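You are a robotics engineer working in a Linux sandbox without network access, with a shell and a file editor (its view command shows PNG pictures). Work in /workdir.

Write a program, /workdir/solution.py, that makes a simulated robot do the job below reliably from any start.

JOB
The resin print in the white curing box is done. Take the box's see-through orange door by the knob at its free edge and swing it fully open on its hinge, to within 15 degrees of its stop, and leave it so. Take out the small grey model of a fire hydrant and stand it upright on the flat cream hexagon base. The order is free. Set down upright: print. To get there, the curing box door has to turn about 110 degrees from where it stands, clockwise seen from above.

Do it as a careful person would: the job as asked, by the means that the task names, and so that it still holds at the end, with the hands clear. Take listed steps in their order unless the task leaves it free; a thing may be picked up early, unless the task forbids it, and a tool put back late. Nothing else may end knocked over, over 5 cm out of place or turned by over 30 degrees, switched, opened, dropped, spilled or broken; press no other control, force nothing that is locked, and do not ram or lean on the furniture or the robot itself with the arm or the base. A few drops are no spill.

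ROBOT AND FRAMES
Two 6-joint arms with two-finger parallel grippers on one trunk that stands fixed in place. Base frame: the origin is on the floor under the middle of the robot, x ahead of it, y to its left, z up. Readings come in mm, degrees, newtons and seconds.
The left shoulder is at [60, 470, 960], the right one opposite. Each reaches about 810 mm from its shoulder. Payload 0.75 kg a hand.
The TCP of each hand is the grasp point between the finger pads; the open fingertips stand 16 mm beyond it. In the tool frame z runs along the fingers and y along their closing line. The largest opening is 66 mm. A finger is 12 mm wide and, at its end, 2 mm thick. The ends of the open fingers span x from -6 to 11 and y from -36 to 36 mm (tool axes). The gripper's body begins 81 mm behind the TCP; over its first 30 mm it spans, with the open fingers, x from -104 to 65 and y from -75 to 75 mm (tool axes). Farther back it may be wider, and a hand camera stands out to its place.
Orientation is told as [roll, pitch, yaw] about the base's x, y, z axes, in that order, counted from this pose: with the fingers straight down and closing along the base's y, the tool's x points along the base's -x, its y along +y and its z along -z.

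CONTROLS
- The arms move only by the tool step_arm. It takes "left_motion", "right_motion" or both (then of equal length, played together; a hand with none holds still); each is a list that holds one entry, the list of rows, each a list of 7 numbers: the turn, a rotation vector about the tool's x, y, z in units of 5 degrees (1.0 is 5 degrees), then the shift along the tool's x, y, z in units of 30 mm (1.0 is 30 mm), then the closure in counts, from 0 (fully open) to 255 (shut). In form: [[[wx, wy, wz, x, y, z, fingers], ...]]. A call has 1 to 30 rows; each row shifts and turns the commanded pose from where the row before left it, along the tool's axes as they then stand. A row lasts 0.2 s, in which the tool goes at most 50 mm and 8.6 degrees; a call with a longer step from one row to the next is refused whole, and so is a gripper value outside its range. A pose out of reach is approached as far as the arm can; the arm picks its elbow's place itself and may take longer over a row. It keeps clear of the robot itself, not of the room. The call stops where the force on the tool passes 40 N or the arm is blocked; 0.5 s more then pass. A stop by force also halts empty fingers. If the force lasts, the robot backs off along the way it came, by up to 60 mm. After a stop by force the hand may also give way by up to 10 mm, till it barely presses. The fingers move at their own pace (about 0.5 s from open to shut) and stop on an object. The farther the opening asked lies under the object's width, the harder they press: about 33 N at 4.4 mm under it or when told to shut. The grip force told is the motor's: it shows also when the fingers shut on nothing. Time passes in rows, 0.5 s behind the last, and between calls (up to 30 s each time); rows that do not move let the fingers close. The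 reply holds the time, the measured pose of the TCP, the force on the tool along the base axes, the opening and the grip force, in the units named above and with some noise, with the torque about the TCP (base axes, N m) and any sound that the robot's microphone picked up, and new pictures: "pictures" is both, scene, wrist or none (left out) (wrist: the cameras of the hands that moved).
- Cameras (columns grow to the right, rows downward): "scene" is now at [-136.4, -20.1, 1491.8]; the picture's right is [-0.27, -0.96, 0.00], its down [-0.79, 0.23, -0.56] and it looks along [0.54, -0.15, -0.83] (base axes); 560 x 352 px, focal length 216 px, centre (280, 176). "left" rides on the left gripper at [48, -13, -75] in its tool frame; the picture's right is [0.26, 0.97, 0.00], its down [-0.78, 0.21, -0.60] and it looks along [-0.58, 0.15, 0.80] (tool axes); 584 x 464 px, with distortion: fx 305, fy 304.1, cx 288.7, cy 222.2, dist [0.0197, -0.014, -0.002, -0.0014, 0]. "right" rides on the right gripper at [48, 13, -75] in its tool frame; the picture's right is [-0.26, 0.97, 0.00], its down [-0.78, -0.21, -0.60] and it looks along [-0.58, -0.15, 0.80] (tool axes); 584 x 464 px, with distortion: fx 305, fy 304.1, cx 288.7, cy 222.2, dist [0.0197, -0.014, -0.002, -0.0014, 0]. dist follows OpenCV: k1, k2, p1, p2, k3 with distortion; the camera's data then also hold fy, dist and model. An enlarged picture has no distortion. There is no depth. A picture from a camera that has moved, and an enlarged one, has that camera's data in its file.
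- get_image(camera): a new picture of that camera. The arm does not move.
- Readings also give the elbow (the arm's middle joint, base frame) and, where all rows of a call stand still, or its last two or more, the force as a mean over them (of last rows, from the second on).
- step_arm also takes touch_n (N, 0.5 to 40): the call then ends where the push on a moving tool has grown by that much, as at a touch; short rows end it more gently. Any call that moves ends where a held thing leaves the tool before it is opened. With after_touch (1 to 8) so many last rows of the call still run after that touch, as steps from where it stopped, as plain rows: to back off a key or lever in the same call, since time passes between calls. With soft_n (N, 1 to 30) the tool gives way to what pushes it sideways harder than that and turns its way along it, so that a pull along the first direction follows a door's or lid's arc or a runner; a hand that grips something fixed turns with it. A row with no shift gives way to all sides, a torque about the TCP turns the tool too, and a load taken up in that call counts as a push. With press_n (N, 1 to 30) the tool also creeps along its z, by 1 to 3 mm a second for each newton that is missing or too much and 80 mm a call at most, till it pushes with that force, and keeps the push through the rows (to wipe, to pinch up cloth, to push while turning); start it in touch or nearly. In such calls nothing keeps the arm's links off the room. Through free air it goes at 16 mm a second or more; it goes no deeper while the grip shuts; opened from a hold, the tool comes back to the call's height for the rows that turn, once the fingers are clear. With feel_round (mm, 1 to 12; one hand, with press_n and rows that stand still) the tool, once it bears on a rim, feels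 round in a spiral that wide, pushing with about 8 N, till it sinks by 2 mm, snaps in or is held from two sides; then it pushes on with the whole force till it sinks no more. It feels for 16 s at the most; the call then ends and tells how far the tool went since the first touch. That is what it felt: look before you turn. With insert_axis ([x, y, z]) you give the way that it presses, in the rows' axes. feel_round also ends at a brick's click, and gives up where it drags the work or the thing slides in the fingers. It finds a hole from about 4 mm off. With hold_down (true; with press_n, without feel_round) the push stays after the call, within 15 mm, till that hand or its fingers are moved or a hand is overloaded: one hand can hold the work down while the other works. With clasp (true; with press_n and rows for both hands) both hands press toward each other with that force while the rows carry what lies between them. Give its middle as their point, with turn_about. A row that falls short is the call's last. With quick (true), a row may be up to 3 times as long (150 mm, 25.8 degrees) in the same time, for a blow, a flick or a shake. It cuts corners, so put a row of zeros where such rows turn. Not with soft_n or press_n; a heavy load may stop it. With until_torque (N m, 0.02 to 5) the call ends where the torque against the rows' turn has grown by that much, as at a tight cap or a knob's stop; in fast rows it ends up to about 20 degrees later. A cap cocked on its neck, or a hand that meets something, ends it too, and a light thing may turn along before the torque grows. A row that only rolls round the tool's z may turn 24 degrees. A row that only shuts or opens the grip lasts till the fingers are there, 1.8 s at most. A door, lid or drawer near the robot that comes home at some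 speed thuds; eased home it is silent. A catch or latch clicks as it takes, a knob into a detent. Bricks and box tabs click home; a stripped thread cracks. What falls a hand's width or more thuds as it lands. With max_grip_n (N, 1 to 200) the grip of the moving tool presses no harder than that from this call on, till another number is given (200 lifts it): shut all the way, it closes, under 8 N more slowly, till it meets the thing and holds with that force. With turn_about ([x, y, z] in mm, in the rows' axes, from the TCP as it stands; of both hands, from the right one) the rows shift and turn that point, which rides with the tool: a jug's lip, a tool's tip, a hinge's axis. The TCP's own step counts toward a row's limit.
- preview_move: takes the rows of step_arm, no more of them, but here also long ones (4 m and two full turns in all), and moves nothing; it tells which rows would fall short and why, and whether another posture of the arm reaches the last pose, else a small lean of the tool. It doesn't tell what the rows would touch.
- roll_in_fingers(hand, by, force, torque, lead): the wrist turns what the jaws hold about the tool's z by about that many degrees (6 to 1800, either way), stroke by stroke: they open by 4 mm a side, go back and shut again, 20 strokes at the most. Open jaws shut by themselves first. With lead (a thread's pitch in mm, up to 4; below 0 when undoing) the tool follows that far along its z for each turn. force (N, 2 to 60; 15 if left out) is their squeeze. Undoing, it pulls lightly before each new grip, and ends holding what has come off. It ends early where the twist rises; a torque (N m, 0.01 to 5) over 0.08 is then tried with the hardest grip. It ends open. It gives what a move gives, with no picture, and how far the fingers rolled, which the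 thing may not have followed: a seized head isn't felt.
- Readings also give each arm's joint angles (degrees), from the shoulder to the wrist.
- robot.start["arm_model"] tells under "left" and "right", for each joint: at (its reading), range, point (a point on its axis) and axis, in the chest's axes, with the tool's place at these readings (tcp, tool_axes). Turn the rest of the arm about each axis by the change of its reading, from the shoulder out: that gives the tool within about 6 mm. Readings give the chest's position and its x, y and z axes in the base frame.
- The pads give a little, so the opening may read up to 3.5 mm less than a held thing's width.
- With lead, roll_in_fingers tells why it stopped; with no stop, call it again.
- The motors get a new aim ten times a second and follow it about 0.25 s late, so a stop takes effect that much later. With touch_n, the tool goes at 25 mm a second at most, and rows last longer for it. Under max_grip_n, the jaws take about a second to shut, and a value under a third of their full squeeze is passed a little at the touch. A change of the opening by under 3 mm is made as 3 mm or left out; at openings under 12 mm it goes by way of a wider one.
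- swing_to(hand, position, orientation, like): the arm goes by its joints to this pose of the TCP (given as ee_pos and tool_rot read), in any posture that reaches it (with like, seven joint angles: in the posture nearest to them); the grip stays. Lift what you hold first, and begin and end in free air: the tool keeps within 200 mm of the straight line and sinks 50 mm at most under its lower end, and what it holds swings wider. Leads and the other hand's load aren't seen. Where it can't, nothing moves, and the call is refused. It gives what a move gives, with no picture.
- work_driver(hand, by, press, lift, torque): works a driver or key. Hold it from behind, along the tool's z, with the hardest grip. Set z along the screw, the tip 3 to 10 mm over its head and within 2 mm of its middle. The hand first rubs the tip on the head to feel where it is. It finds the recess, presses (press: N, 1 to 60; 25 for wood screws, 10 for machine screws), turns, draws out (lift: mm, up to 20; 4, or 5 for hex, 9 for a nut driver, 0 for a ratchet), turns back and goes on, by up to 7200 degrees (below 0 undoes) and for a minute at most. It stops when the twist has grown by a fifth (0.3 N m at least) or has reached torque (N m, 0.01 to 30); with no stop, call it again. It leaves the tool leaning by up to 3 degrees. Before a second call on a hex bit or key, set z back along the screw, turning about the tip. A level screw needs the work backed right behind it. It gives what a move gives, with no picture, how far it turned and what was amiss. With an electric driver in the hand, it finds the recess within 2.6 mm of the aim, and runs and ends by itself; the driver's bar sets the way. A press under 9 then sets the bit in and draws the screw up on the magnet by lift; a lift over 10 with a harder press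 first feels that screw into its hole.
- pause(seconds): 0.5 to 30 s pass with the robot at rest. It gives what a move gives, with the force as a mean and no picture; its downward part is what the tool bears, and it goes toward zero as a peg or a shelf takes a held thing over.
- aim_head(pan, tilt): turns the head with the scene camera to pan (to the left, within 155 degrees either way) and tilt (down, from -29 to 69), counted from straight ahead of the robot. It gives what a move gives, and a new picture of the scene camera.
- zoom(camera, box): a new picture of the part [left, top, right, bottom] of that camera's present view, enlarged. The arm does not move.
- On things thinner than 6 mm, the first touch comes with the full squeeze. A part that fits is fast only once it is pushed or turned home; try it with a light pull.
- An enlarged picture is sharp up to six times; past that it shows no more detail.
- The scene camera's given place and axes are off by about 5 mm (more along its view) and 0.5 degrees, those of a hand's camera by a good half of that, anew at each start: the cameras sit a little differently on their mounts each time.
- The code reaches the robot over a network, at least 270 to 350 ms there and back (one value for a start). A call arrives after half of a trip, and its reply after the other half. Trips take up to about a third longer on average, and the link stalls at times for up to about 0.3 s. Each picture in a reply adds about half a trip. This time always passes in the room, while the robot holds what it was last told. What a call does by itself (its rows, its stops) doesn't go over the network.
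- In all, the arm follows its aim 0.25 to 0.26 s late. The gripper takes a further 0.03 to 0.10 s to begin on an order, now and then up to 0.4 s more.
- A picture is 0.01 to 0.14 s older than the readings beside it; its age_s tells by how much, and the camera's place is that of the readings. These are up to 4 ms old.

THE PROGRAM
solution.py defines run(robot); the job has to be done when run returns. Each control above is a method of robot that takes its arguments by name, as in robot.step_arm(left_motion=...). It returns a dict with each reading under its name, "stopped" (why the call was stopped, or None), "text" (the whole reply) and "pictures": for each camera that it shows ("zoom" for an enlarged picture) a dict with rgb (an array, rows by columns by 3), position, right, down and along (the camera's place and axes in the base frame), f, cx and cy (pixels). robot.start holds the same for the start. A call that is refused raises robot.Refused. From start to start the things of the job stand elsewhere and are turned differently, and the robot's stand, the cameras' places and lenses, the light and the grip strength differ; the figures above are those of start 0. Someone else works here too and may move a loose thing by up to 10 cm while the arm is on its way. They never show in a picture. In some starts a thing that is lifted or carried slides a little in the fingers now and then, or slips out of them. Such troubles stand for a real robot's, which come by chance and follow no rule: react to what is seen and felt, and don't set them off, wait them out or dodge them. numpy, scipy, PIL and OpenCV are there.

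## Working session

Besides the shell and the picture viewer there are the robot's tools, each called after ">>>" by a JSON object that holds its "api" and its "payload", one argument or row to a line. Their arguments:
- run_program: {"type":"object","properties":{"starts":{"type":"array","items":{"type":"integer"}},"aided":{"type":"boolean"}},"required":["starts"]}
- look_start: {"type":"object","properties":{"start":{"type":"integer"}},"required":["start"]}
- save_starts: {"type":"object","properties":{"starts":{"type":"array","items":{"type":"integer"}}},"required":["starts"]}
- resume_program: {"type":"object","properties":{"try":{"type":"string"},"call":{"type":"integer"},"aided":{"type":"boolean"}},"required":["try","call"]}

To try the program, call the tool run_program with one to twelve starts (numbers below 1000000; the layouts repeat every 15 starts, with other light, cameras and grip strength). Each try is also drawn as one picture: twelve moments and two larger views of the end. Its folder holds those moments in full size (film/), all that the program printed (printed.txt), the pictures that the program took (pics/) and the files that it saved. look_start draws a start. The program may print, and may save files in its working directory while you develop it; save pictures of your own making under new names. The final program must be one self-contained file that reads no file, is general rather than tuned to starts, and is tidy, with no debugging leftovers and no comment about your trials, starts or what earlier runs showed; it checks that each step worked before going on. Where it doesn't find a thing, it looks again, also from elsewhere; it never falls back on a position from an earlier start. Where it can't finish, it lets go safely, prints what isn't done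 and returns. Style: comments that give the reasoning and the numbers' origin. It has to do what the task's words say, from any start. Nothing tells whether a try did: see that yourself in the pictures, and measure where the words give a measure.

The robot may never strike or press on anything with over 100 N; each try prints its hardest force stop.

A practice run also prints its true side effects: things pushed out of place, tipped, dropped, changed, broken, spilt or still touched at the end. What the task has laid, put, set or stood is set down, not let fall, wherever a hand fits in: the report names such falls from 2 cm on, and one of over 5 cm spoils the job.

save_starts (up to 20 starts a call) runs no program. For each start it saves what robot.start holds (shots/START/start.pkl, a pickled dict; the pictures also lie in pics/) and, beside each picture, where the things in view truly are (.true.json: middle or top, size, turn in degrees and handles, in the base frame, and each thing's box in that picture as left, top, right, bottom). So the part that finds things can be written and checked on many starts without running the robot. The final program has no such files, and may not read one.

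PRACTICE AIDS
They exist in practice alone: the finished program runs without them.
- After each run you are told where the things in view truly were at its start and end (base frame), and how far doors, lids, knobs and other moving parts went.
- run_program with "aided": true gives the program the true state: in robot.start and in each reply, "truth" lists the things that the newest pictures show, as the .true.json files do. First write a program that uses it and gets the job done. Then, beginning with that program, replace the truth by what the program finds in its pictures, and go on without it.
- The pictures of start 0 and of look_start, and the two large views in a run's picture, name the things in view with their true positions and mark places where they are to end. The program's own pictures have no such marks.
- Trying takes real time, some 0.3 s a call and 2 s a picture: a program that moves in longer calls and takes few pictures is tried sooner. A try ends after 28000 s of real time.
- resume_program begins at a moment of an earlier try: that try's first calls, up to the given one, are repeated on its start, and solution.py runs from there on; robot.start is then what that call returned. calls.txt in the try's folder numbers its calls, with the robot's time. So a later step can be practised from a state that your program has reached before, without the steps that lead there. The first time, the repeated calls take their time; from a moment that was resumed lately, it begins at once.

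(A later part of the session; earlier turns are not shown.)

View /workdir/tmp/m.png

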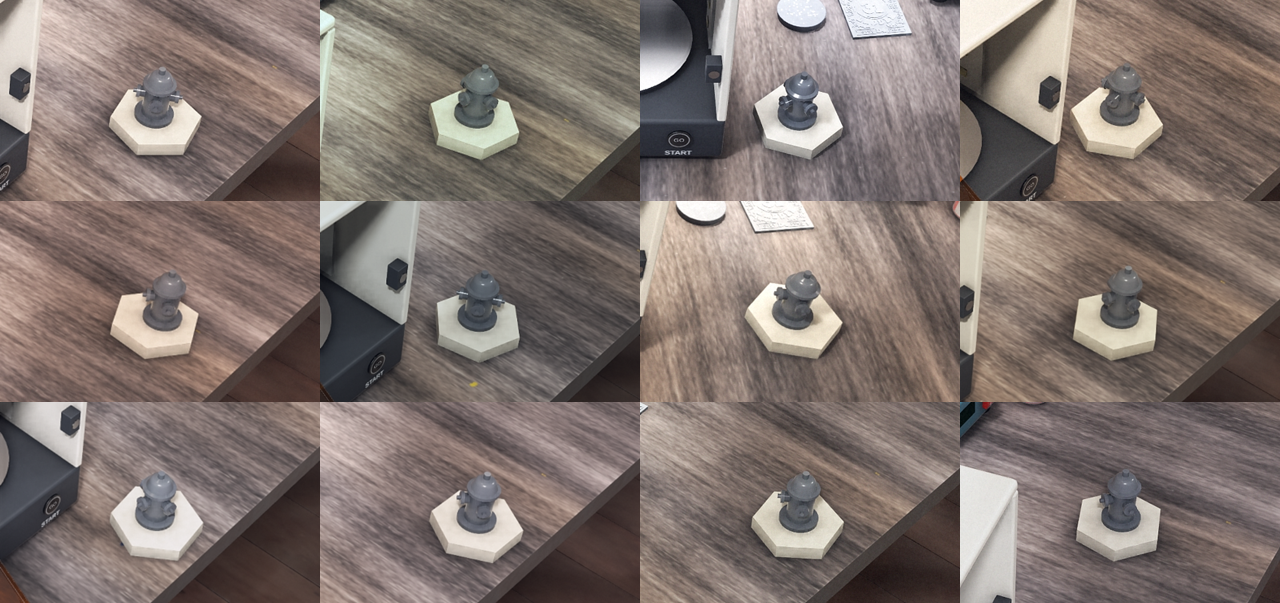

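View /workdir/runs/045_start283/film.png

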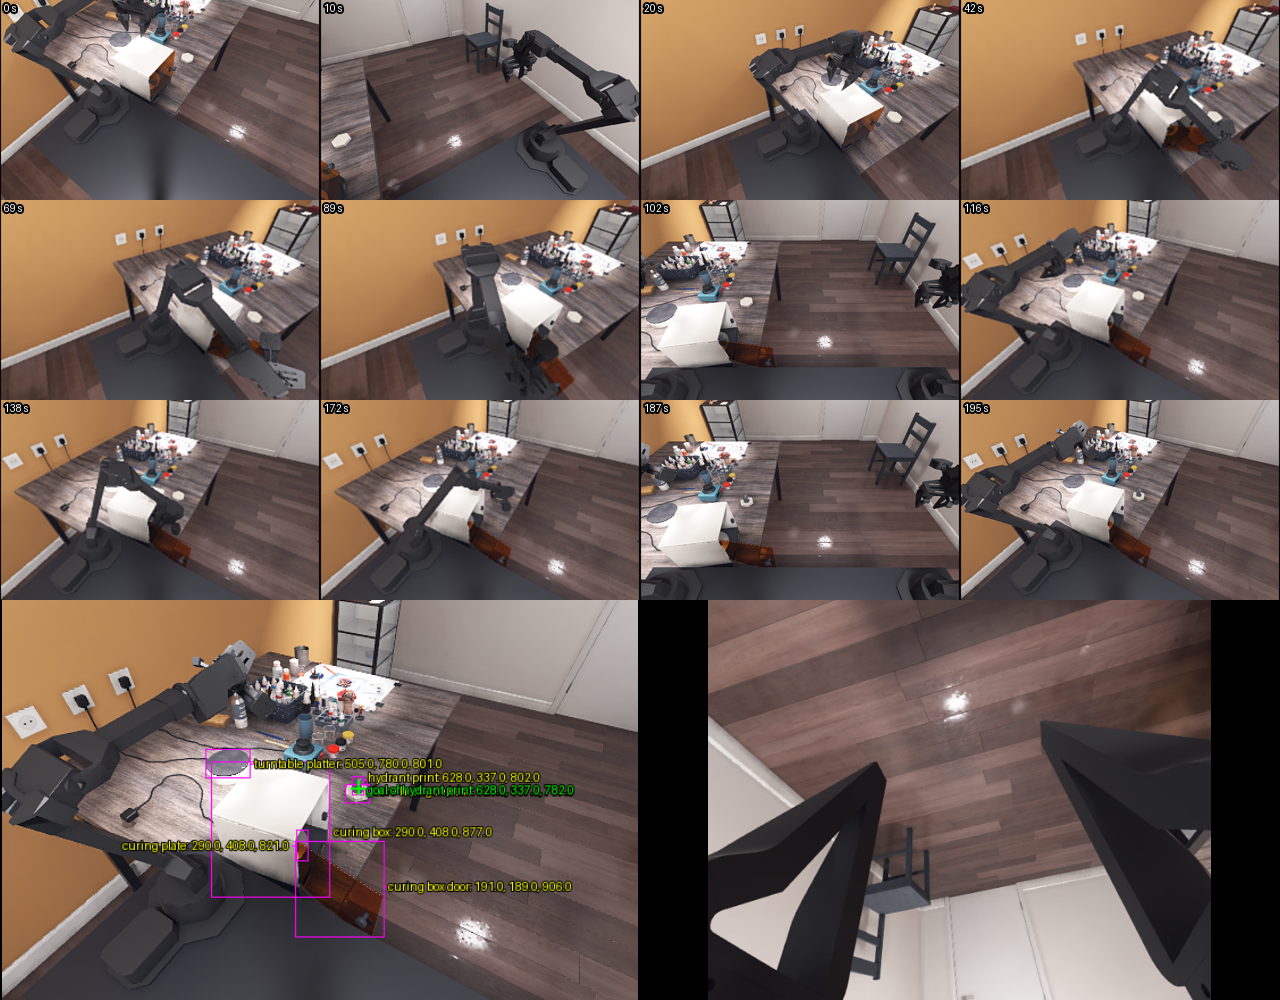

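>>> {"api": "run_program", "payload": {
  "starts": [101,102,104,105,106,107,108,109,110,111,112,328]
}}

```text
start 101: the program ran to its end; ended at 179 s after 83 calls; force stops 0; side effects: none; picture: runs/046_start101/film.png
truly, at the start (base frame, mm): curing box door middle [515.0, -54.0, 906.0], turned to 0.0 degrees (shut 0.0, open 110.0); bare hexagon base middle [602.0, -325.0, 767.0], turned -162.0 degrees; start key middle [520.0, -110.0, 793.0], slid to -0.0 (shut 0.0, open 2.0); curing box middle [620.0, -50.0, 877.0], turned 0.0 degrees; unpainted plaque middle [715.0, -320.0, 762.0], turned -84.0 degrees; rough round base middle [710.0, -245.0, 764.0], turned 0.0 degrees; shaker switch middle [722.0, -461.0, 791.0], turned to -9.0 degrees (shut -9.0, open 9.0); shaker cup middle [780.0, -435.0, 841.0], slid to -0.0 (shut 0.0, open 4.0); pot lid middle [704.0, -523.0, 791.0], turned -90.0 degrees; red paint pot middle [704.0, -523.0, 776.0], turned -90.0 degrees; paint shaker middle [780.0, -435.0, 795.0], turned 0.0 degrees; pot lid middle [702.0, -579.0, 791.0], turned -90.0 degrees
truly, at the end (base frame, mm): curing box door middle [418.0, 83.0, 906.0], turned to 108.2 degrees (shut 0.0, open 110.0); hydrant print middle [603.0, -322.0, 802.0], turned -17.0 degrees; bare hexagon base middle [602.0, -325.0, 767.0], turned -162.0 degrees
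truly, parts that move: curing box door turns from 0 (shut) to 110 (open) degrees: 0 at the start, 0 to 108.2 on the way, 108.2 at the end; start key slides from 0 (shut) to 2 (open) mm: -0 at the start, -0 to -0 on the way, -0 at the end; shaker switch turns from -9 (shut) to 9 (open) degrees: -9 at the start, -9 to -9 on the way, -9 at the end; shaker cup slides from 0 (shut) to 4 (open) mm: -0 at the start, -0 to -0 on the way, -0 at the end; turntable switch turns from -9 (shut) to 9 (open) degrees: -9 at the start, -9 to -9 on the way, -9 at the end; curing plate turns from 0 (shut) to 360 (open) degrees: 0.2 at the start, 0.2 to 0.6 on the way, 0.6 at the end
The door is open.
The print stands on the base.

start 102: the program ran to its end; ended at 173 s after 79 calls; force stops 0; side effects: none; picture: runs/046_start102/film.png
truly, at the start (base frame, mm): curing box door middle [509.0, -63.0, 906.0], turned to 0.0 degrees (shut 0.0, open 110.0); bare hexagon base middle [646.0, -168.0, 767.0], turned 105.0 degrees; curing box middle [580.0, 14.0, 877.0], turned 45.0 degrees
truly, at the end (base frame, mm): curing box door middle [348.0, -41.0, 906.0], turned to 106.5 degrees (shut 0.0, open 110.0); hydrant print middle [648.0, -167.0, 802.0], turned 59.0 degrees; bare hexagon base middle [646.0, -168.0, 767.0], turned 105.0 degrees
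truly, parts that move: curing box door turns from 0 (shut) to 110 (open) degrees: 0 at the start, 0 to 106.5 on the way, 106.5 at the end; start key slides from 0 (shut) to 2 (open) mm: -0 at the start, -0 to -0 on the way, -0 at the end; shaker switch turns from -9 (shut) to 9 (open) degrees: -9 at the start, -9 to -9 on the way, -9 at the end; shaker cup slides from 0 (shut) to 4 (open) mm: -0 at the start, -0 to -0 on the way, -0 at the end; turntable switch turns from -9 (shut) to 9 (open) degrees: -9 at the start, -9 to -9 on the way, -9 at the end; curing plate turns from 0 (shut) to 360 (open) degrees: -2.1 at the start, -3.3 to -1.8 on the way, -3.3 at the end; turntable platter turns from 0 (shut) to 360 (open) degrees: -0 at the start, -0 to -0 on the way, -0 at the end
The door is open.
The print stands on the base.

start 104: the program ran to its end; ended at 182 s after 82 calls; force stops 0; side effects: none; picture: runs/046_start104/film.png
truly, at the start (base frame, mm): curing box door middle [473.0, -27.0, 906.0], turned to 0.0 degrees (shut 0.0, open 110.0); bare hexagon base middle [693.0, -337.0, 767.0], turned -106.0 degrees; curing box middle [544.0, 49.0, 877.0], turned 45.0 degrees; start key middle [516.0, -64.0, 793.0], slid to -0.0 (shut 0.0, open 2.0)
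truly, at the end (base frame, mm): curing box door middle [310.0, -5.0, 906.0], turned to 107.5 degrees (shut 0.0, open 110.0); hydrant print middle [695.0, -333.0, 802.0], turned -9.0 degrees; bare hexagon base middle [693.0, -337.0, 767.0], turned -106.0 degrees
truly, parts that move: curing box door turns from 0 (shut) to 110 (open) degrees: 0 at the start, 0 to 107.5 on the way, 107.5 at the end; start key slides from 0 (shut) to 2 (open) mm: -0 at the start, -0 to -0 on the way, -0 at the end; shaker switch turns from -9 (shut) to 9 (open) degrees: -9 at the start, -9 to -9 on the way, -9 at the end; shaker cup slides from 0 (shut) to 4 (open) mm: -0 at the start, -0 to -0 on the way, -0 at the end; turntable switch turns from -9 (shut) to 9 (open) degrees: -9 at the start, -9 to -9 on the way, -9 at the end; curing plate turns from 0 (shut) to 360 (open) degrees: -0 at the start, -0.5 to 0.7 on the way, 0.7 at the end
The door is open.
The print stands on the base.

start 105: the program ran to its end; ended at 190 s after 86 calls; force stops 0; side effects: none; picture: runs/046_start105/film.png
truly, at the start (base frame, mm): curing box door middle [473.0, -27.0, 906.0], turned to 0.0 degrees (shut 0.0, open 110.0); bare hexagon base middle [618.0, -214.0, 767.0], turned -30.0 degrees; curing box middle [544.0, 49.0, 877.0], turned 45.0 degrees; start key middle [516.0, -64.0, 793.0], slid to -0.0 (shut 0.0, open 2.0)
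truly, at the end (base frame, mm): curing box door middle [311.0, -9.0, 906.0], turned to 105.8 degrees (shut 0.0, open 110.0); hydrant print middle [620.0, -214.0, 802.0], turned 5.0 degrees; bare hexagon base middle [618.0, -214.0, 767.0], turned -30.0 degrees
truly, parts that move: curing box door turns from 0 (shut) to 110 (open) degrees: 0 at the start, 0 to 105.8 on the way, 105.8 at the end; start key slides from 0 (shut) to 2 (open) mm: -0 at the start, -0 to -0 on the way, -0 at the end; shaker switch turns from -9 (shut) to 9 (open) degrees: -9 at the start, -9 to -9 on the way, -9 at the end; shaker cup slides from 0 (shut) to 4 (open) mm: -0 at the start, -0 to -0 on the way, -0 at the end; turntable switch turns from -9 (shut) to 9 (open) degrees: -9 at the start, -9 to -9 on the way, -9 at the end; curing plate turns from 0 (shut) to 360 (open) degrees: 0 at the start, -0.5 to 0 on the way, 0 at the end
The door is open.
The print stands on the base.

start 106: the program ran to its end; ended at 188 s after 81 calls; force stops 0; side effects: none; picture: runs/046_start106/film.png
truly, at the start (base frame, mm): curing box door middle [509.0, -63.0, 906.0], turned to 0.0 degrees (shut 0.0, open 110.0); bare hexagon base middle [725.0, -289.0, 767.0], turned -119.0 degrees; curing box middle [580.0, 14.0, 877.0], turned 45.0 degrees; start key middle [551.0, -99.0, 793.0], slid to -0.0 (shut 0.0, open 2.0)
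truly, at the end (base frame, mm): curing box door middle [344.0, -34.0, 906.0], turned to 105.6 degrees (shut 0.0, open 110.0); hydrant print middle [726.0, -284.0, 802.0], turned 6.0 degrees; bare hexagon base middle [725.0, -289.0, 767.0], turned -119.0 degrees
truly, parts that move: curing box door turns from 0 (shut) to 110 (open) degrees: 0 at the start, 0 to 105.6 on the way, 105.6 at the end; start key slides from 0 (shut) to 2 (open) mm: -0 at the start, -0 to -0 on the way, -0 at the end; shaker switch turns from -9 (shut) to 9 (open) degrees: -9 at the start, -9 to -9 on the way, -9 at the end; shaker cup slides from 0 (shut) to 4 (open) mm: -0 at the start, -0 to -0 on the way, -0 at the end; turntable switch turns from -9 (shut) to 9 (open) degrees: -9 at the start, -9 to -9 on the way, -9 at the end; curing plate turns from 0 (shut) to 360 (open) degrees: 0.1 at the start, 0.1 to 1.7 on the way, 1.7 at the end
The door is open.
The print stands on the base.

start 107: the program ran to its end; ended at 170 s after 81 calls; force stops 0; side effects: none; picture: runs/046_start107/film.png
truly, at the start (base frame, mm): curing box door middle [465.0, -4.0, 906.0], turned to 0.0 degrees (shut 0.0, open 110.0); bare hexagon base middle [512.0, -172.0, 767.0], turned -169.0 degrees; start key middle [470.0, -60.0, 793.0], slid to -0.0 (shut 0.0, open 2.0); curing box middle [570.0, 0.0, 877.0], turned 0.0 degrees
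truly, at the end (base frame, mm): curing box door middle [367.0, 129.0, 906.0], turned to 107.0 degrees (shut 0.0, open 110.0); hydrant print middle [512.0, -169.0, 802.0], turned 23.0 degrees; bare hexagon base middle [512.0, -172.0, 767.0], turned -169.0 degrees
truly, parts that move: curing box door turns from 0 (shut) to 110 (open) degrees: 0 at the start, 0 to 107 on the way, 107 at the end; start key slides from 0 (shut) to 2 (open) mm: -0 at the start, -0 to -0 on the way, -0 at the end; shaker switch turns from -9 (shut) to 9 (open) degrees: -9 at the start, -9 to -9 on the way, -9 at the end; shaker cup slides from 0 (shut) to 4 (open) mm: -0 at the start, -0 to -0 on the way, -0 at the end; turntable switch turns from -9 (shut) to 9 (open) degrees: -9 at the start, -9 to -9 on the way, -9 at the end; curing plate turns from 0 (shut) to 360 (open) degrees: -0.1 at the start, -0.1 to 2.7 on the way, 2.7 at the end
The door is open.
The print stands on the base.

start 108: the program ran to its end; ended at 199 s after 89 calls; force stops 0; side effects: none; picture: runs/046_start108/film.png
truly, at the start (base frame, mm): curing box door middle [509.0, -63.0, 906.0], turned to 0.0 degrees (shut 0.0, open 110.0); bare hexagon base middle [660.0, -188.0, 767.0], turned -44.0 degrees; curing box middle [580.0, 14.0, 877.0], turned 45.0 degrees
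truly, at the end (base frame, mm): curing box door middle [345.0, -37.0, 906.0], turned to 107.5 degrees (shut 0.0, open 110.0); hydrant print middle [662.0, -185.0, 802.0], turned 60.0 degrees; bare hexagon base middle [660.0, -188.0, 767.0], turned -44.0 degrees
truly, parts that move: curing box door turns from 0 (shut) to 110 (open) degrees: 0 at the start, 0 to 107.5 on the way, 107.5 at the end; start key slides from 0 (shut) to 2 (open) mm: -0 at the start, -0 to -0 on the way, -0 at the end; shaker switch turns from -9 (shut) to 9 (open) degrees: -9 at the start, -9 to -9 on the way, -9 at the end; shaker cup slides from 0 (shut) to 4 (open) mm: -0 at the start, -0 to -0 on the way, -0 at the end; turntable switch turns from -9 (shut) to 9 (open) degrees: -9 at the start, -9 to -9 on the way, -9 at the end; curing plate turns from 0 (shut) to 360 (open) degrees: -0.1 at the start, -0.1 to 1.1 on the way, 1.1 at the end
The door is open.
The print stands on the base.

start 109: the program ran to its end; ended at 177 s after 84 calls; force stops 0; side effects: none; picture: runs/046_start109/film.png
truly, at the start (base frame, mm): curing box door middle [438.0, 8.0, 906.0], turned to 0.0 degrees (shut 0.0, open 110.0); bare hexagon base middle [669.0, -267.0, 767.0], turned -21.0 degrees; start key middle [481.0, -29.0, 793.0], slid to -0.0 (shut 0.0, open 2.0); curing box middle [509.0, 85.0, 877.0], turned 45.0 degrees
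truly, at the end (base frame, mm): curing box door middle [274.0, 32.0, 906.0], turned to 106.4 degrees (shut 0.0, open 110.0); hydrant print middle [670.0, -268.0, 802.0], turned -18.0 degrees; bare hexagon base middle [669.0, -267.0, 767.0], turned -21.0 degrees
truly, parts that move: curing box door turns from 0 (shut) to 110 (open) degrees: 0 at the start, 0 to 106.4 on the way, 106.4 at the end; start key slides from 0 (shut) to 2 (open) mm: -0 at the start, -0 to -0 on the way, -0 at the end; shaker switch turns from -9 (shut) to 9 (open) degrees: -9 at the start, -9 to -9 on the way, -9 at the end; shaker cup slides from 0 (shut) to 4 (open) mm: -0 at the start, -0 to -0 on the way, -0 at the end; turntable switch turns from -9 (shut) to 9 (open) degrees: -9 at the start, -9 to -9 on the way, -9 at the end; curing plate turns from 0 (shut) to 360 (open) degrees: -0 at the start, -0 to 1.1 on the way, 1.1 at the end
The door is open.
The print stands on the base.

start 110: the program ran to its end; ended at 166 s after 77 calls; force stops 0; side effects: none; picture: runs/046_start110/film.png
truly, at the start (base frame, mm): curing box door middle [509.0, -63.0, 906.0], turned to 0.0 degrees (shut 0.0, open 110.0); bare hexagon base middle [624.0, -200.0, 767.0], turned 116.0 degrees
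truly, at the end (base frame, mm): curing box door middle [346.0, -39.0, 906.0], turned to 105.9 degrees (shut 0.0, open 110.0); hydrant print middle [625.0, -199.0, 802.0], turned 73.0 degrees; bare hexagon base middle [624.0, -200.0, 767.0], turned 116.0 degrees
truly, parts that move: curing box door turns from 0 (shut) to 110 (open) degrees: 0 at the start, 0 to 105.9 on the way, 105.9 at the end; start key slides from 0 (shut) to 2 (open) mm: -0 at the start, -0 to -0 on the way, -0 at the end; shaker switch turns from -9 (shut) to 9 (open) degrees: -9 at the start, -9 to -9 on the way, -9 at the end; shaker cup slides from 0 (shut) to 4 (open) mm: -0 at the start, -0 to -0 on the way, -0 at the end; turntable switch turns from -9 (shut) to 9 (open) degrees: -9 at the start, -9 to -9 on the way, -9 at the end; curing plate turns from 0 (shut) to 360 (open) degrees: -0 at the start, -0 to 0.4 on the way, -0 at the end
The door is open.
The print stands on the base.

start 111: the program ran to its end; ended at 188 s after 88 calls; force stops 0; side effects: none; picture: runs/046_start111/film.png
truly, at the start (base frame, mm): curing box door middle [465.0, -104.0, 906.0], turned to 0.0 degrees (shut 0.0, open 110.0); bare hexagon base middle [506.0, -349.0, 767.0], turned 138.0 degrees; start key middle [470.0, -160.0, 793.0], slid to -0.0 (shut 0.0, open 2.0); curing box middle [570.0, -100.0, 877.0], turned 0.0 degrees; rough round base middle [660.0, -295.0, 764.0], turned 0.0 degrees
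truly, at the end (base frame, mm): curing box door middle [366.0, 24.0, 906.0], turned to 103.6 degrees (shut 0.0, open 110.0); hydrant print middle [507.0, -346.0, 802.0], turned -4.0 degrees; bare hexagon base middle [506.0, -349.0, 767.0], turned 138.0 degrees
truly, parts that move: curing box door turns from 0 (shut) to 110 (open) degrees: 0 at the start, 0 to 103.6 on the way, 103.6 at the end; start key slides from 0 (shut) to 2 (open) mm: -0 at the start, -0 to -0 on the way, -0 at the end; shaker switch turns from -9 (shut) to 9 (open) degrees: -9 at the start, -9 to -9 on the way, -9 at the end; shaker cup slides from 0 (shut) to 4 (open) mm: -0 at the start, -0 to -0 on the way, -0 at the end; turntable switch turns from -9 (shut) to 9 (open) degrees: -9 at the start, -9 to -9 on the way, -9 at the end; curing plate turns from 0 (shut) to 360 (open) degrees: 0 at the start, 0 to 0.1 on the way, 0 at the end; turntable platter turns from 0 (shut) to 360 (open) degrees: -0 at the start, -0 to -0 on the way, -0 at the end
The print is not where it stood; backing out to look again.
The door is open.
The print stands on the base.

start 112: the program ran to its end; ended at 210 s after 96 calls; force stops 0; side effects: none; picture: runs/046_start112/film.png
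truly, at the start (base frame, mm): curing box door middle [544.0, -27.0, 906.0], turned to 0.0 degrees (shut 0.0, open 110.0); bare hexagon base middle [702.0, -229.0, 767.0], turned -72.0 degrees; curing box middle [615.0, 49.0, 877.0], turned 45.0 degrees
truly, at the end (base frame, mm): curing box door middle [381.0, -5.0, 906.0], turned to 106.8 degrees (shut 0.0, open 110.0); hydrant print middle [706.0, -231.0, 802.0], turned 30.0 degrees; bare hexagon base middle [702.0, -229.0, 767.0], turned -72.0 degrees
truly, parts that move: curing box door turns from 0 (shut) to 110 (open) degrees: 0 at the start, 0 to 106.8 on the way, 106.8 at the end; start key slides from 0 (shut) to 2 (open) mm: -0 at the start, -0 to -0 on the way, -0 at the end; shaker switch turns from -9 (shut) to 9 (open) degrees: -9 at the start, -9 to -9 on the way, -9 at the end; shaker cup slides from 0 (shut) to 4 (open) mm: -0 at the start, -0 to -0 on the way, -0 at the end; turntable switch turns from -9 (shut) to 9 (open) degrees: -9 at the start, -9 to -9 on the way, -9 at the end; curing plate turns from 0 (shut) to 360 (open) degrees: 0 at the start, -0.2 to 0 on the way, -0.2 at the end; turntable platter turns from 0 (shut) to 360 (open) degrees: -0 at the start, -0 to -0 on the way, -0 at the end
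The print is not where it stood; backing out to look again.
The door is open.
The print stands on the base.

start 328: the program ran to its end; ended at 218 s after 104 calls; force stops 0; side effects: none; picture: runs/046_start328/film.png
truly, at the start (base frame, mm): curing box door middle [304.0, 317.0, 906.0], turned to 0.0 degrees (shut 0.0, open 110.0); bare hexagon base middle [628.0, 337.0, 767.0], turned 20.0 degrees; curing box middle [301.0, 421.0, 877.0], turned 89.0 degrees; bell print middle [415.0, 585.0, 782.0], turned 110.0 degrees; rough round base middle [495.0, 510.0, 764.0], turned 90.0 degrees; unpainted plaque middle [570.0, 515.0, 762.0], turned 6.0 degrees; turntable switch middle [505.0, 688.0, 777.0], turned to -9.0 degrees (shut -9.0, open 9.0)
truly, at the end (base frame, mm): curing box door middle [197.0, 186.0, 906.0], turned to 104.4 degrees (shut 0.0, open 110.0); hydrant print middle [623.0, 330.0, 802.0], turned 68.0 degrees; bare hexagon base middle [628.0, 337.0, 767.0], turned 20.0 degrees; curing box middle [289.0, 406.0, 877.0], turned 99.0 degrees; bell print middle [415.0, 585.0, 782.0], turned 110.0 degrees; curing plate middle [289.0, 406.0, 821.0], turned to -12.5 degrees (shut 0.0, open 360.0); turntable switch middle [505.0, 688.0, 777.0], turned to -9.0 degrees (shut -9.0, open 9.0); curing box cord middle [314.0, 775.0, 771.0]; turntable platter middle [505.0, 780.0, 801.0], turned to -0.0 degrees (shut 0.0, open 360.0); rough round base middle [495.0, 510.0, 764.0], turned 90.0 degrees; display turntable middle [505.0, 775.0, 778.0], turned 90.0 degrees
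truly, parts that move: curing box door turns from 0 (shut) to 110 (open) degrees: 0 at the start, 0 to 104.4 on the way, 104.4 at the end; turntable switch turns from -9 (shut) to 9 (open) degrees: -9 at the start, -9 to -9 on the way, -9 at the end; start key slides from 0 (shut) to 2 (open) mm: -0 at the start, -0 to -0 on the way, -0 at the end; shaker switch turns from -9 (shut) to 9 (open) degrees: -9 at the start, -9 to -9 on the way, -9 at the end; shaker cup slides from 0 (shut) to 4 (open) mm: -0 at the start, -0 to -0 on the way, -0 at the end; turntable platter turns from 0 (shut) to 360 (open) degrees: -0 at the start, -0 to -0 on the way, -0 at the end; curing plate turns from 0 (shut) to 360 (open) degrees: 0.1 at the start, -12.5 to 0.2 on the way, -12.5 at the end
The door is open.
The print stands on the base.
```

```bash
cd /workdir && python - <<'E'
from PIL import Image
import glob
ims=[]
for s in (101,102,104,105,106,107,108,109,110,111,112,328):
    f=sorted(glob.glob(f'runs/046_start{s}/pics/*_zoom.png'))[-1]
    ims.append(Image.open(f).convert('RGB').resize((320,201)))
m=Image.new('RGB',(1280,603))
for i,im in enumerate(ims): m.paste(im,((i%4)*320,(i//4)*201))
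m.save('tmp/m.png')
E
cmp solution.py runs/046_start328/solution.py && cmp solution.py runs/045_start90/solution.py && echo same; grep -n "print(\|^import\|^from\|open(" solution.py; sed -n 110,219p src/e_vis.py; cat runs/04[56]_*/printed.txt | sort | uniq -c
```

```text
same
8:import contextlib
9:import itertools
10:from collections import namedtuple
12:import cv2
13:import numpy as np
14:from scipy.ndimage import map_coordinates
15:from scipy.spatial.transform import Rotation
938:def find_print(view, ground, reach):
1242:        self.take_print()
1353:        foot = find_print(self.look("scene", top.at + 20 * Z, 90), top, 20)
1429:    def take_print(self):
1445:                foot = find_print(view, Pose(box.to_world(PLATE * Z), box.axes), 65)
1464:            print("The print is not where it stood; backing out to look again.")
1480:            foot = find_print(view, Pose(box.to_world(spot), box.axes), 0)
1487:        self.grip_print(Pose(box.to_world(spot), box.axes))
1490:    def grip_print(self, foot):
1569:        self.grip_print(foot)
1667:            print(f"Trouble: {trouble}.")
1672:    print("The door is open." if job.angle >= DOOR_ENOUGH else
1674:    print("The print stands on the base." if job.standing else
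        grey = np.dstack([255 * levels] * 3).astype(np.uint8)
        return View(grey, self.camera, self.f, self.centre, self.valid)

    def without(self, parts):
        """With no edges in and close to these convex parts, which are given in the base frame."""
        valid = self.valid.copy()
        for part in parts:
            cv2.fillConvexPoly(valid, cv2.convexHull(self.project(part).astype(np.int32)), 0)
        return View(self.rgb, self.camera, self.f, self.centre, cv2.erode(valid, np.ones((21, 21))))

    def on_plane(self, point, plane):
        """Where the line of sight through a point meets the xy plane of a frame."""
        eye, seen = plane.to_local([self.camera.at, point])
        return plane.to_world(eye + (seen - eye) * eye[2] / (eye[2] - seen[2]))

    def nearer_and_farther(self, pose, distances):
        """The pose at several places on its line of sight."""
        sight = pose.at - self.camera.at
        return [pose.shifted(sight * by / length(sight)) for by in distances]

    def outline(self, shape, pose, spacing=3.0):
        """Points of the outline in the shape's frame, and their normals in the picture."""
        points, normals = [], []
        for layer in shape:
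            flat = [self.project(pose.to_world(part)).astype(np.float32) for part in layer]
            hulls = [cv2.convexHull(corners, returnPoints=False)[:, 0] for corners in flat]
            for k, (part, hull) in enumerate(zip(layer, hulls)):
                ahead = np.roll(hull, -1)
                sides = (flat[k][ahead] - flat[k][hull]).astype(float)
                ends = np.r_[0, np.cumsum(length(sides))]
                along = np.arange(spacing / 2, ends[-1], spacing)
                i = np.searchsorted(ends, along, "right") - 1
                share = ((along - ends[i]) / length(sides[i]))[:, None]
                spots = part[hull[i]] * (1 - share) + part[ahead[i]] * share
                pixels = self.project(pose.to_world(spots))
                shown = np.ones(len(spots), bool)
                for other in set(range(len(layer))) - {k}:
                    polygon = flat[other][hulls[other]]
                    shown &= np.array([cv2.pointPolygonTest(polygon, tuple(pixel), False) < 0
                                       for pixel in pixels], bool)
                points.append(spots[shown])
                normals.append((sides[i, ::-1] * (1, -1) / length(sides[i])[:, None])[shown])
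        return np.concatenate(points), np.concatenate(normals)

    def search(self, shape, guesses, reach, count, blur=1.5):
        """Slide each guess across the picture by up to reach mm; the poses that match best.
        Only the edges' direction counts, so neither light nor wood grain favours a place."""
        strength = self.xx + self.yy + 0.012 ** 2  # weaker edges than this are mostly grain
        field = cv2.GaussianBlur(np.dstack([self.xx - self.yy, 2 * self.xy]) / strength[..., None],
                                 (0, 0), blur)
        found = []
        for guess in guesses:
            points, normals = self.outline(shape, guess, 4.0)
            scale = self.pixel_size(guess.at)
            r = int(reach / scale) + 1
            padded = np.pad(field, ((2 * r, 2 * r), (2 * r, 2 * r), (0, 0)))
            score = np.zeros((2 * r + 1, 2 * r + 1), np.float32)
            for (u, v), (a, b) in zip(self.project(guess.to_world(points)).astype(int), normals):
                if -r <= u < self.size[0] + r and -r <= v < self.size[1] + r:
                    window = padded[v + r:v + 3 * r + 1, u + r:u + 3 * r + 1]
                    score += window @ np.float32([a * a - b * b, 2 * a * b]) / len(points)
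            for value, pixel in peaks(score, count):
                found.append((value, guess.shifted(self.camera.axes[:, :2] @ (pixel - r) * scale)))
        return [pose for _, pose in sorted(found, key=lambda item: -item[0])[:count]]

    def nearest_edges(self, pixels, normals, reach):
        """Offsets along the normals to the best edges within reach, and where there is one."""
        steps = np.arange(-reach - 0.5, reach + 0.6, 0.5)
        spots = pixels[:, None] + normals[:, None] * steps[:, None]
        xx, xy, yy = (self.sample(image, spots) for image in (self.xx, self.xy, self.yy))
        a, b = normals[:, :1], normals[:, 1:]
        across = xx * a * a + 2 * xy * a * b + yy * b * b
        edge = np.sqrt(np.maximum(4 * across - 3 * (xx + yy), 0))  # 0 when 30 degrees askew
        before, here, after = edge[:, :-2], edge[:, 1:-1], edge[:, 2:]
        worth = np.where((here >= before) & (here > after) & (here > 0.005),
                         np.sqrt(np.minimum(here, 0.05)) * np.exp(-(steps[1:-1] / reach) ** 2), 0)
        best = np.arange(len(pixels)), worth.argmax(1)
        peak = (before - after)[best] / np.minimum((before - 2 * here + after)[best], -1e-9)
        return steps[1:-1][best[1]] + 0.25 * np.clip(peak, -1, 1), worth[best] > 0

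    def fit(self, shape, guess, spread, reaches=(8, 6, 4, 3, 2, 2)):
        """Draw the outline onto the edges. Spread tells how far the guess may be off: along
        the base frame's axes and about them, 0 where it is sure. Edges are sought ever closer
        by, within reaches of pixels."""
        def placed(change):
            shift, spin = np.split(change * spread, 2)
            return Pose(guess.at + shift, turn_by(spin) @ guess.axes)

        change = np.zeros(6)
        for reach in reaches:
            points, normals = self.outline(shape, placed(change))
            pixels = self.project(placed(change).to_world(points))
            offsets, found = self.nearest_edges(pixels, normals, reach)
            slopes = np.stack([((self.project(placed(change + nudge).to_world(points)) - pixels)
                                * normals).sum(1) * 100 for nudge in np.eye(6) / 100], 1)
            step = np.zeros(6)
            for _ in range(5):  # least squares that let go of points on other things' edges
                weighted = slopes.T * found / (1 + ((offsets - slopes @ step) * 4 / reach) ** 2)
                step = np.linalg.solve(weighted @ slopes + np.eye(6), weighted @ offsets - change)
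            change = change + step
        in_view = np.sum(self.shows(placed(change).to_world(points)))
        on_edges = np.sum(found & (np.abs(offsets - slopes @ step) < 1.2))
        return Fit(placed(change), on_edges / max(in_view, len(points) * 0.6))


def best_of(fits, least):
    """The best fit of at least this quality, or None. Each finder asks for a quality between what
    clutter gives and what its thing gives, which is the less the more of its outline is hidden."""
    return max((fit for fit in fits if fit.quality >= least), key=lambda f: f.quality, default=None)

     24 The door is open.
      5 The print is not where it stood; backing out to look again.
     24 The print stands on the base.
```

View /workdir/tmp/m.png

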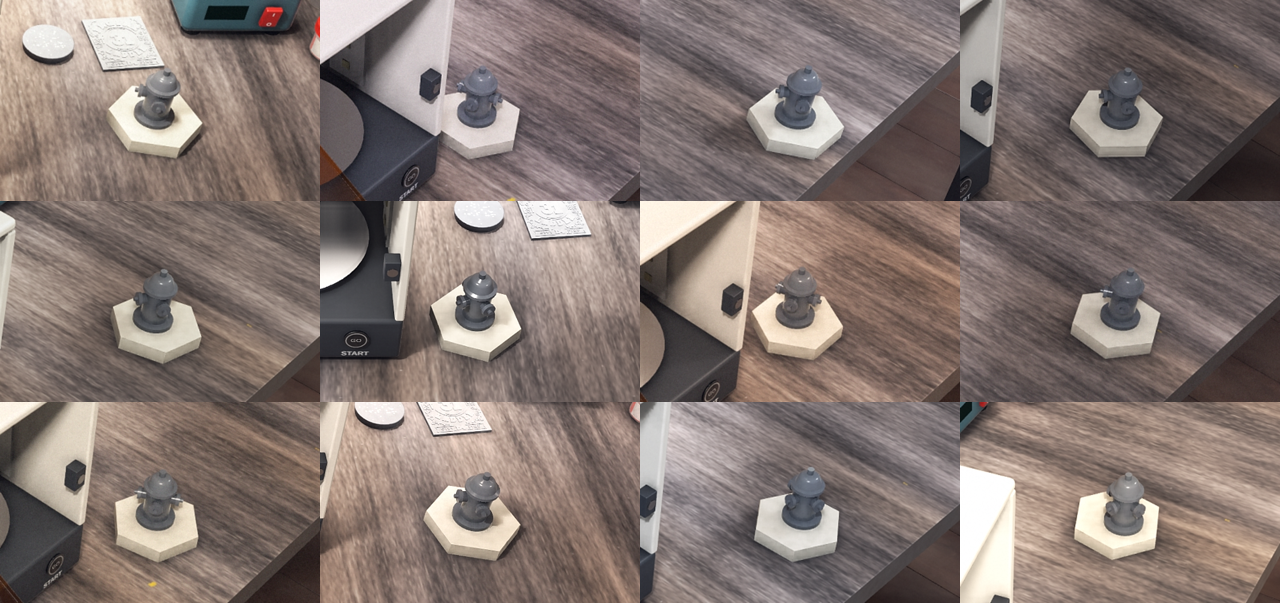

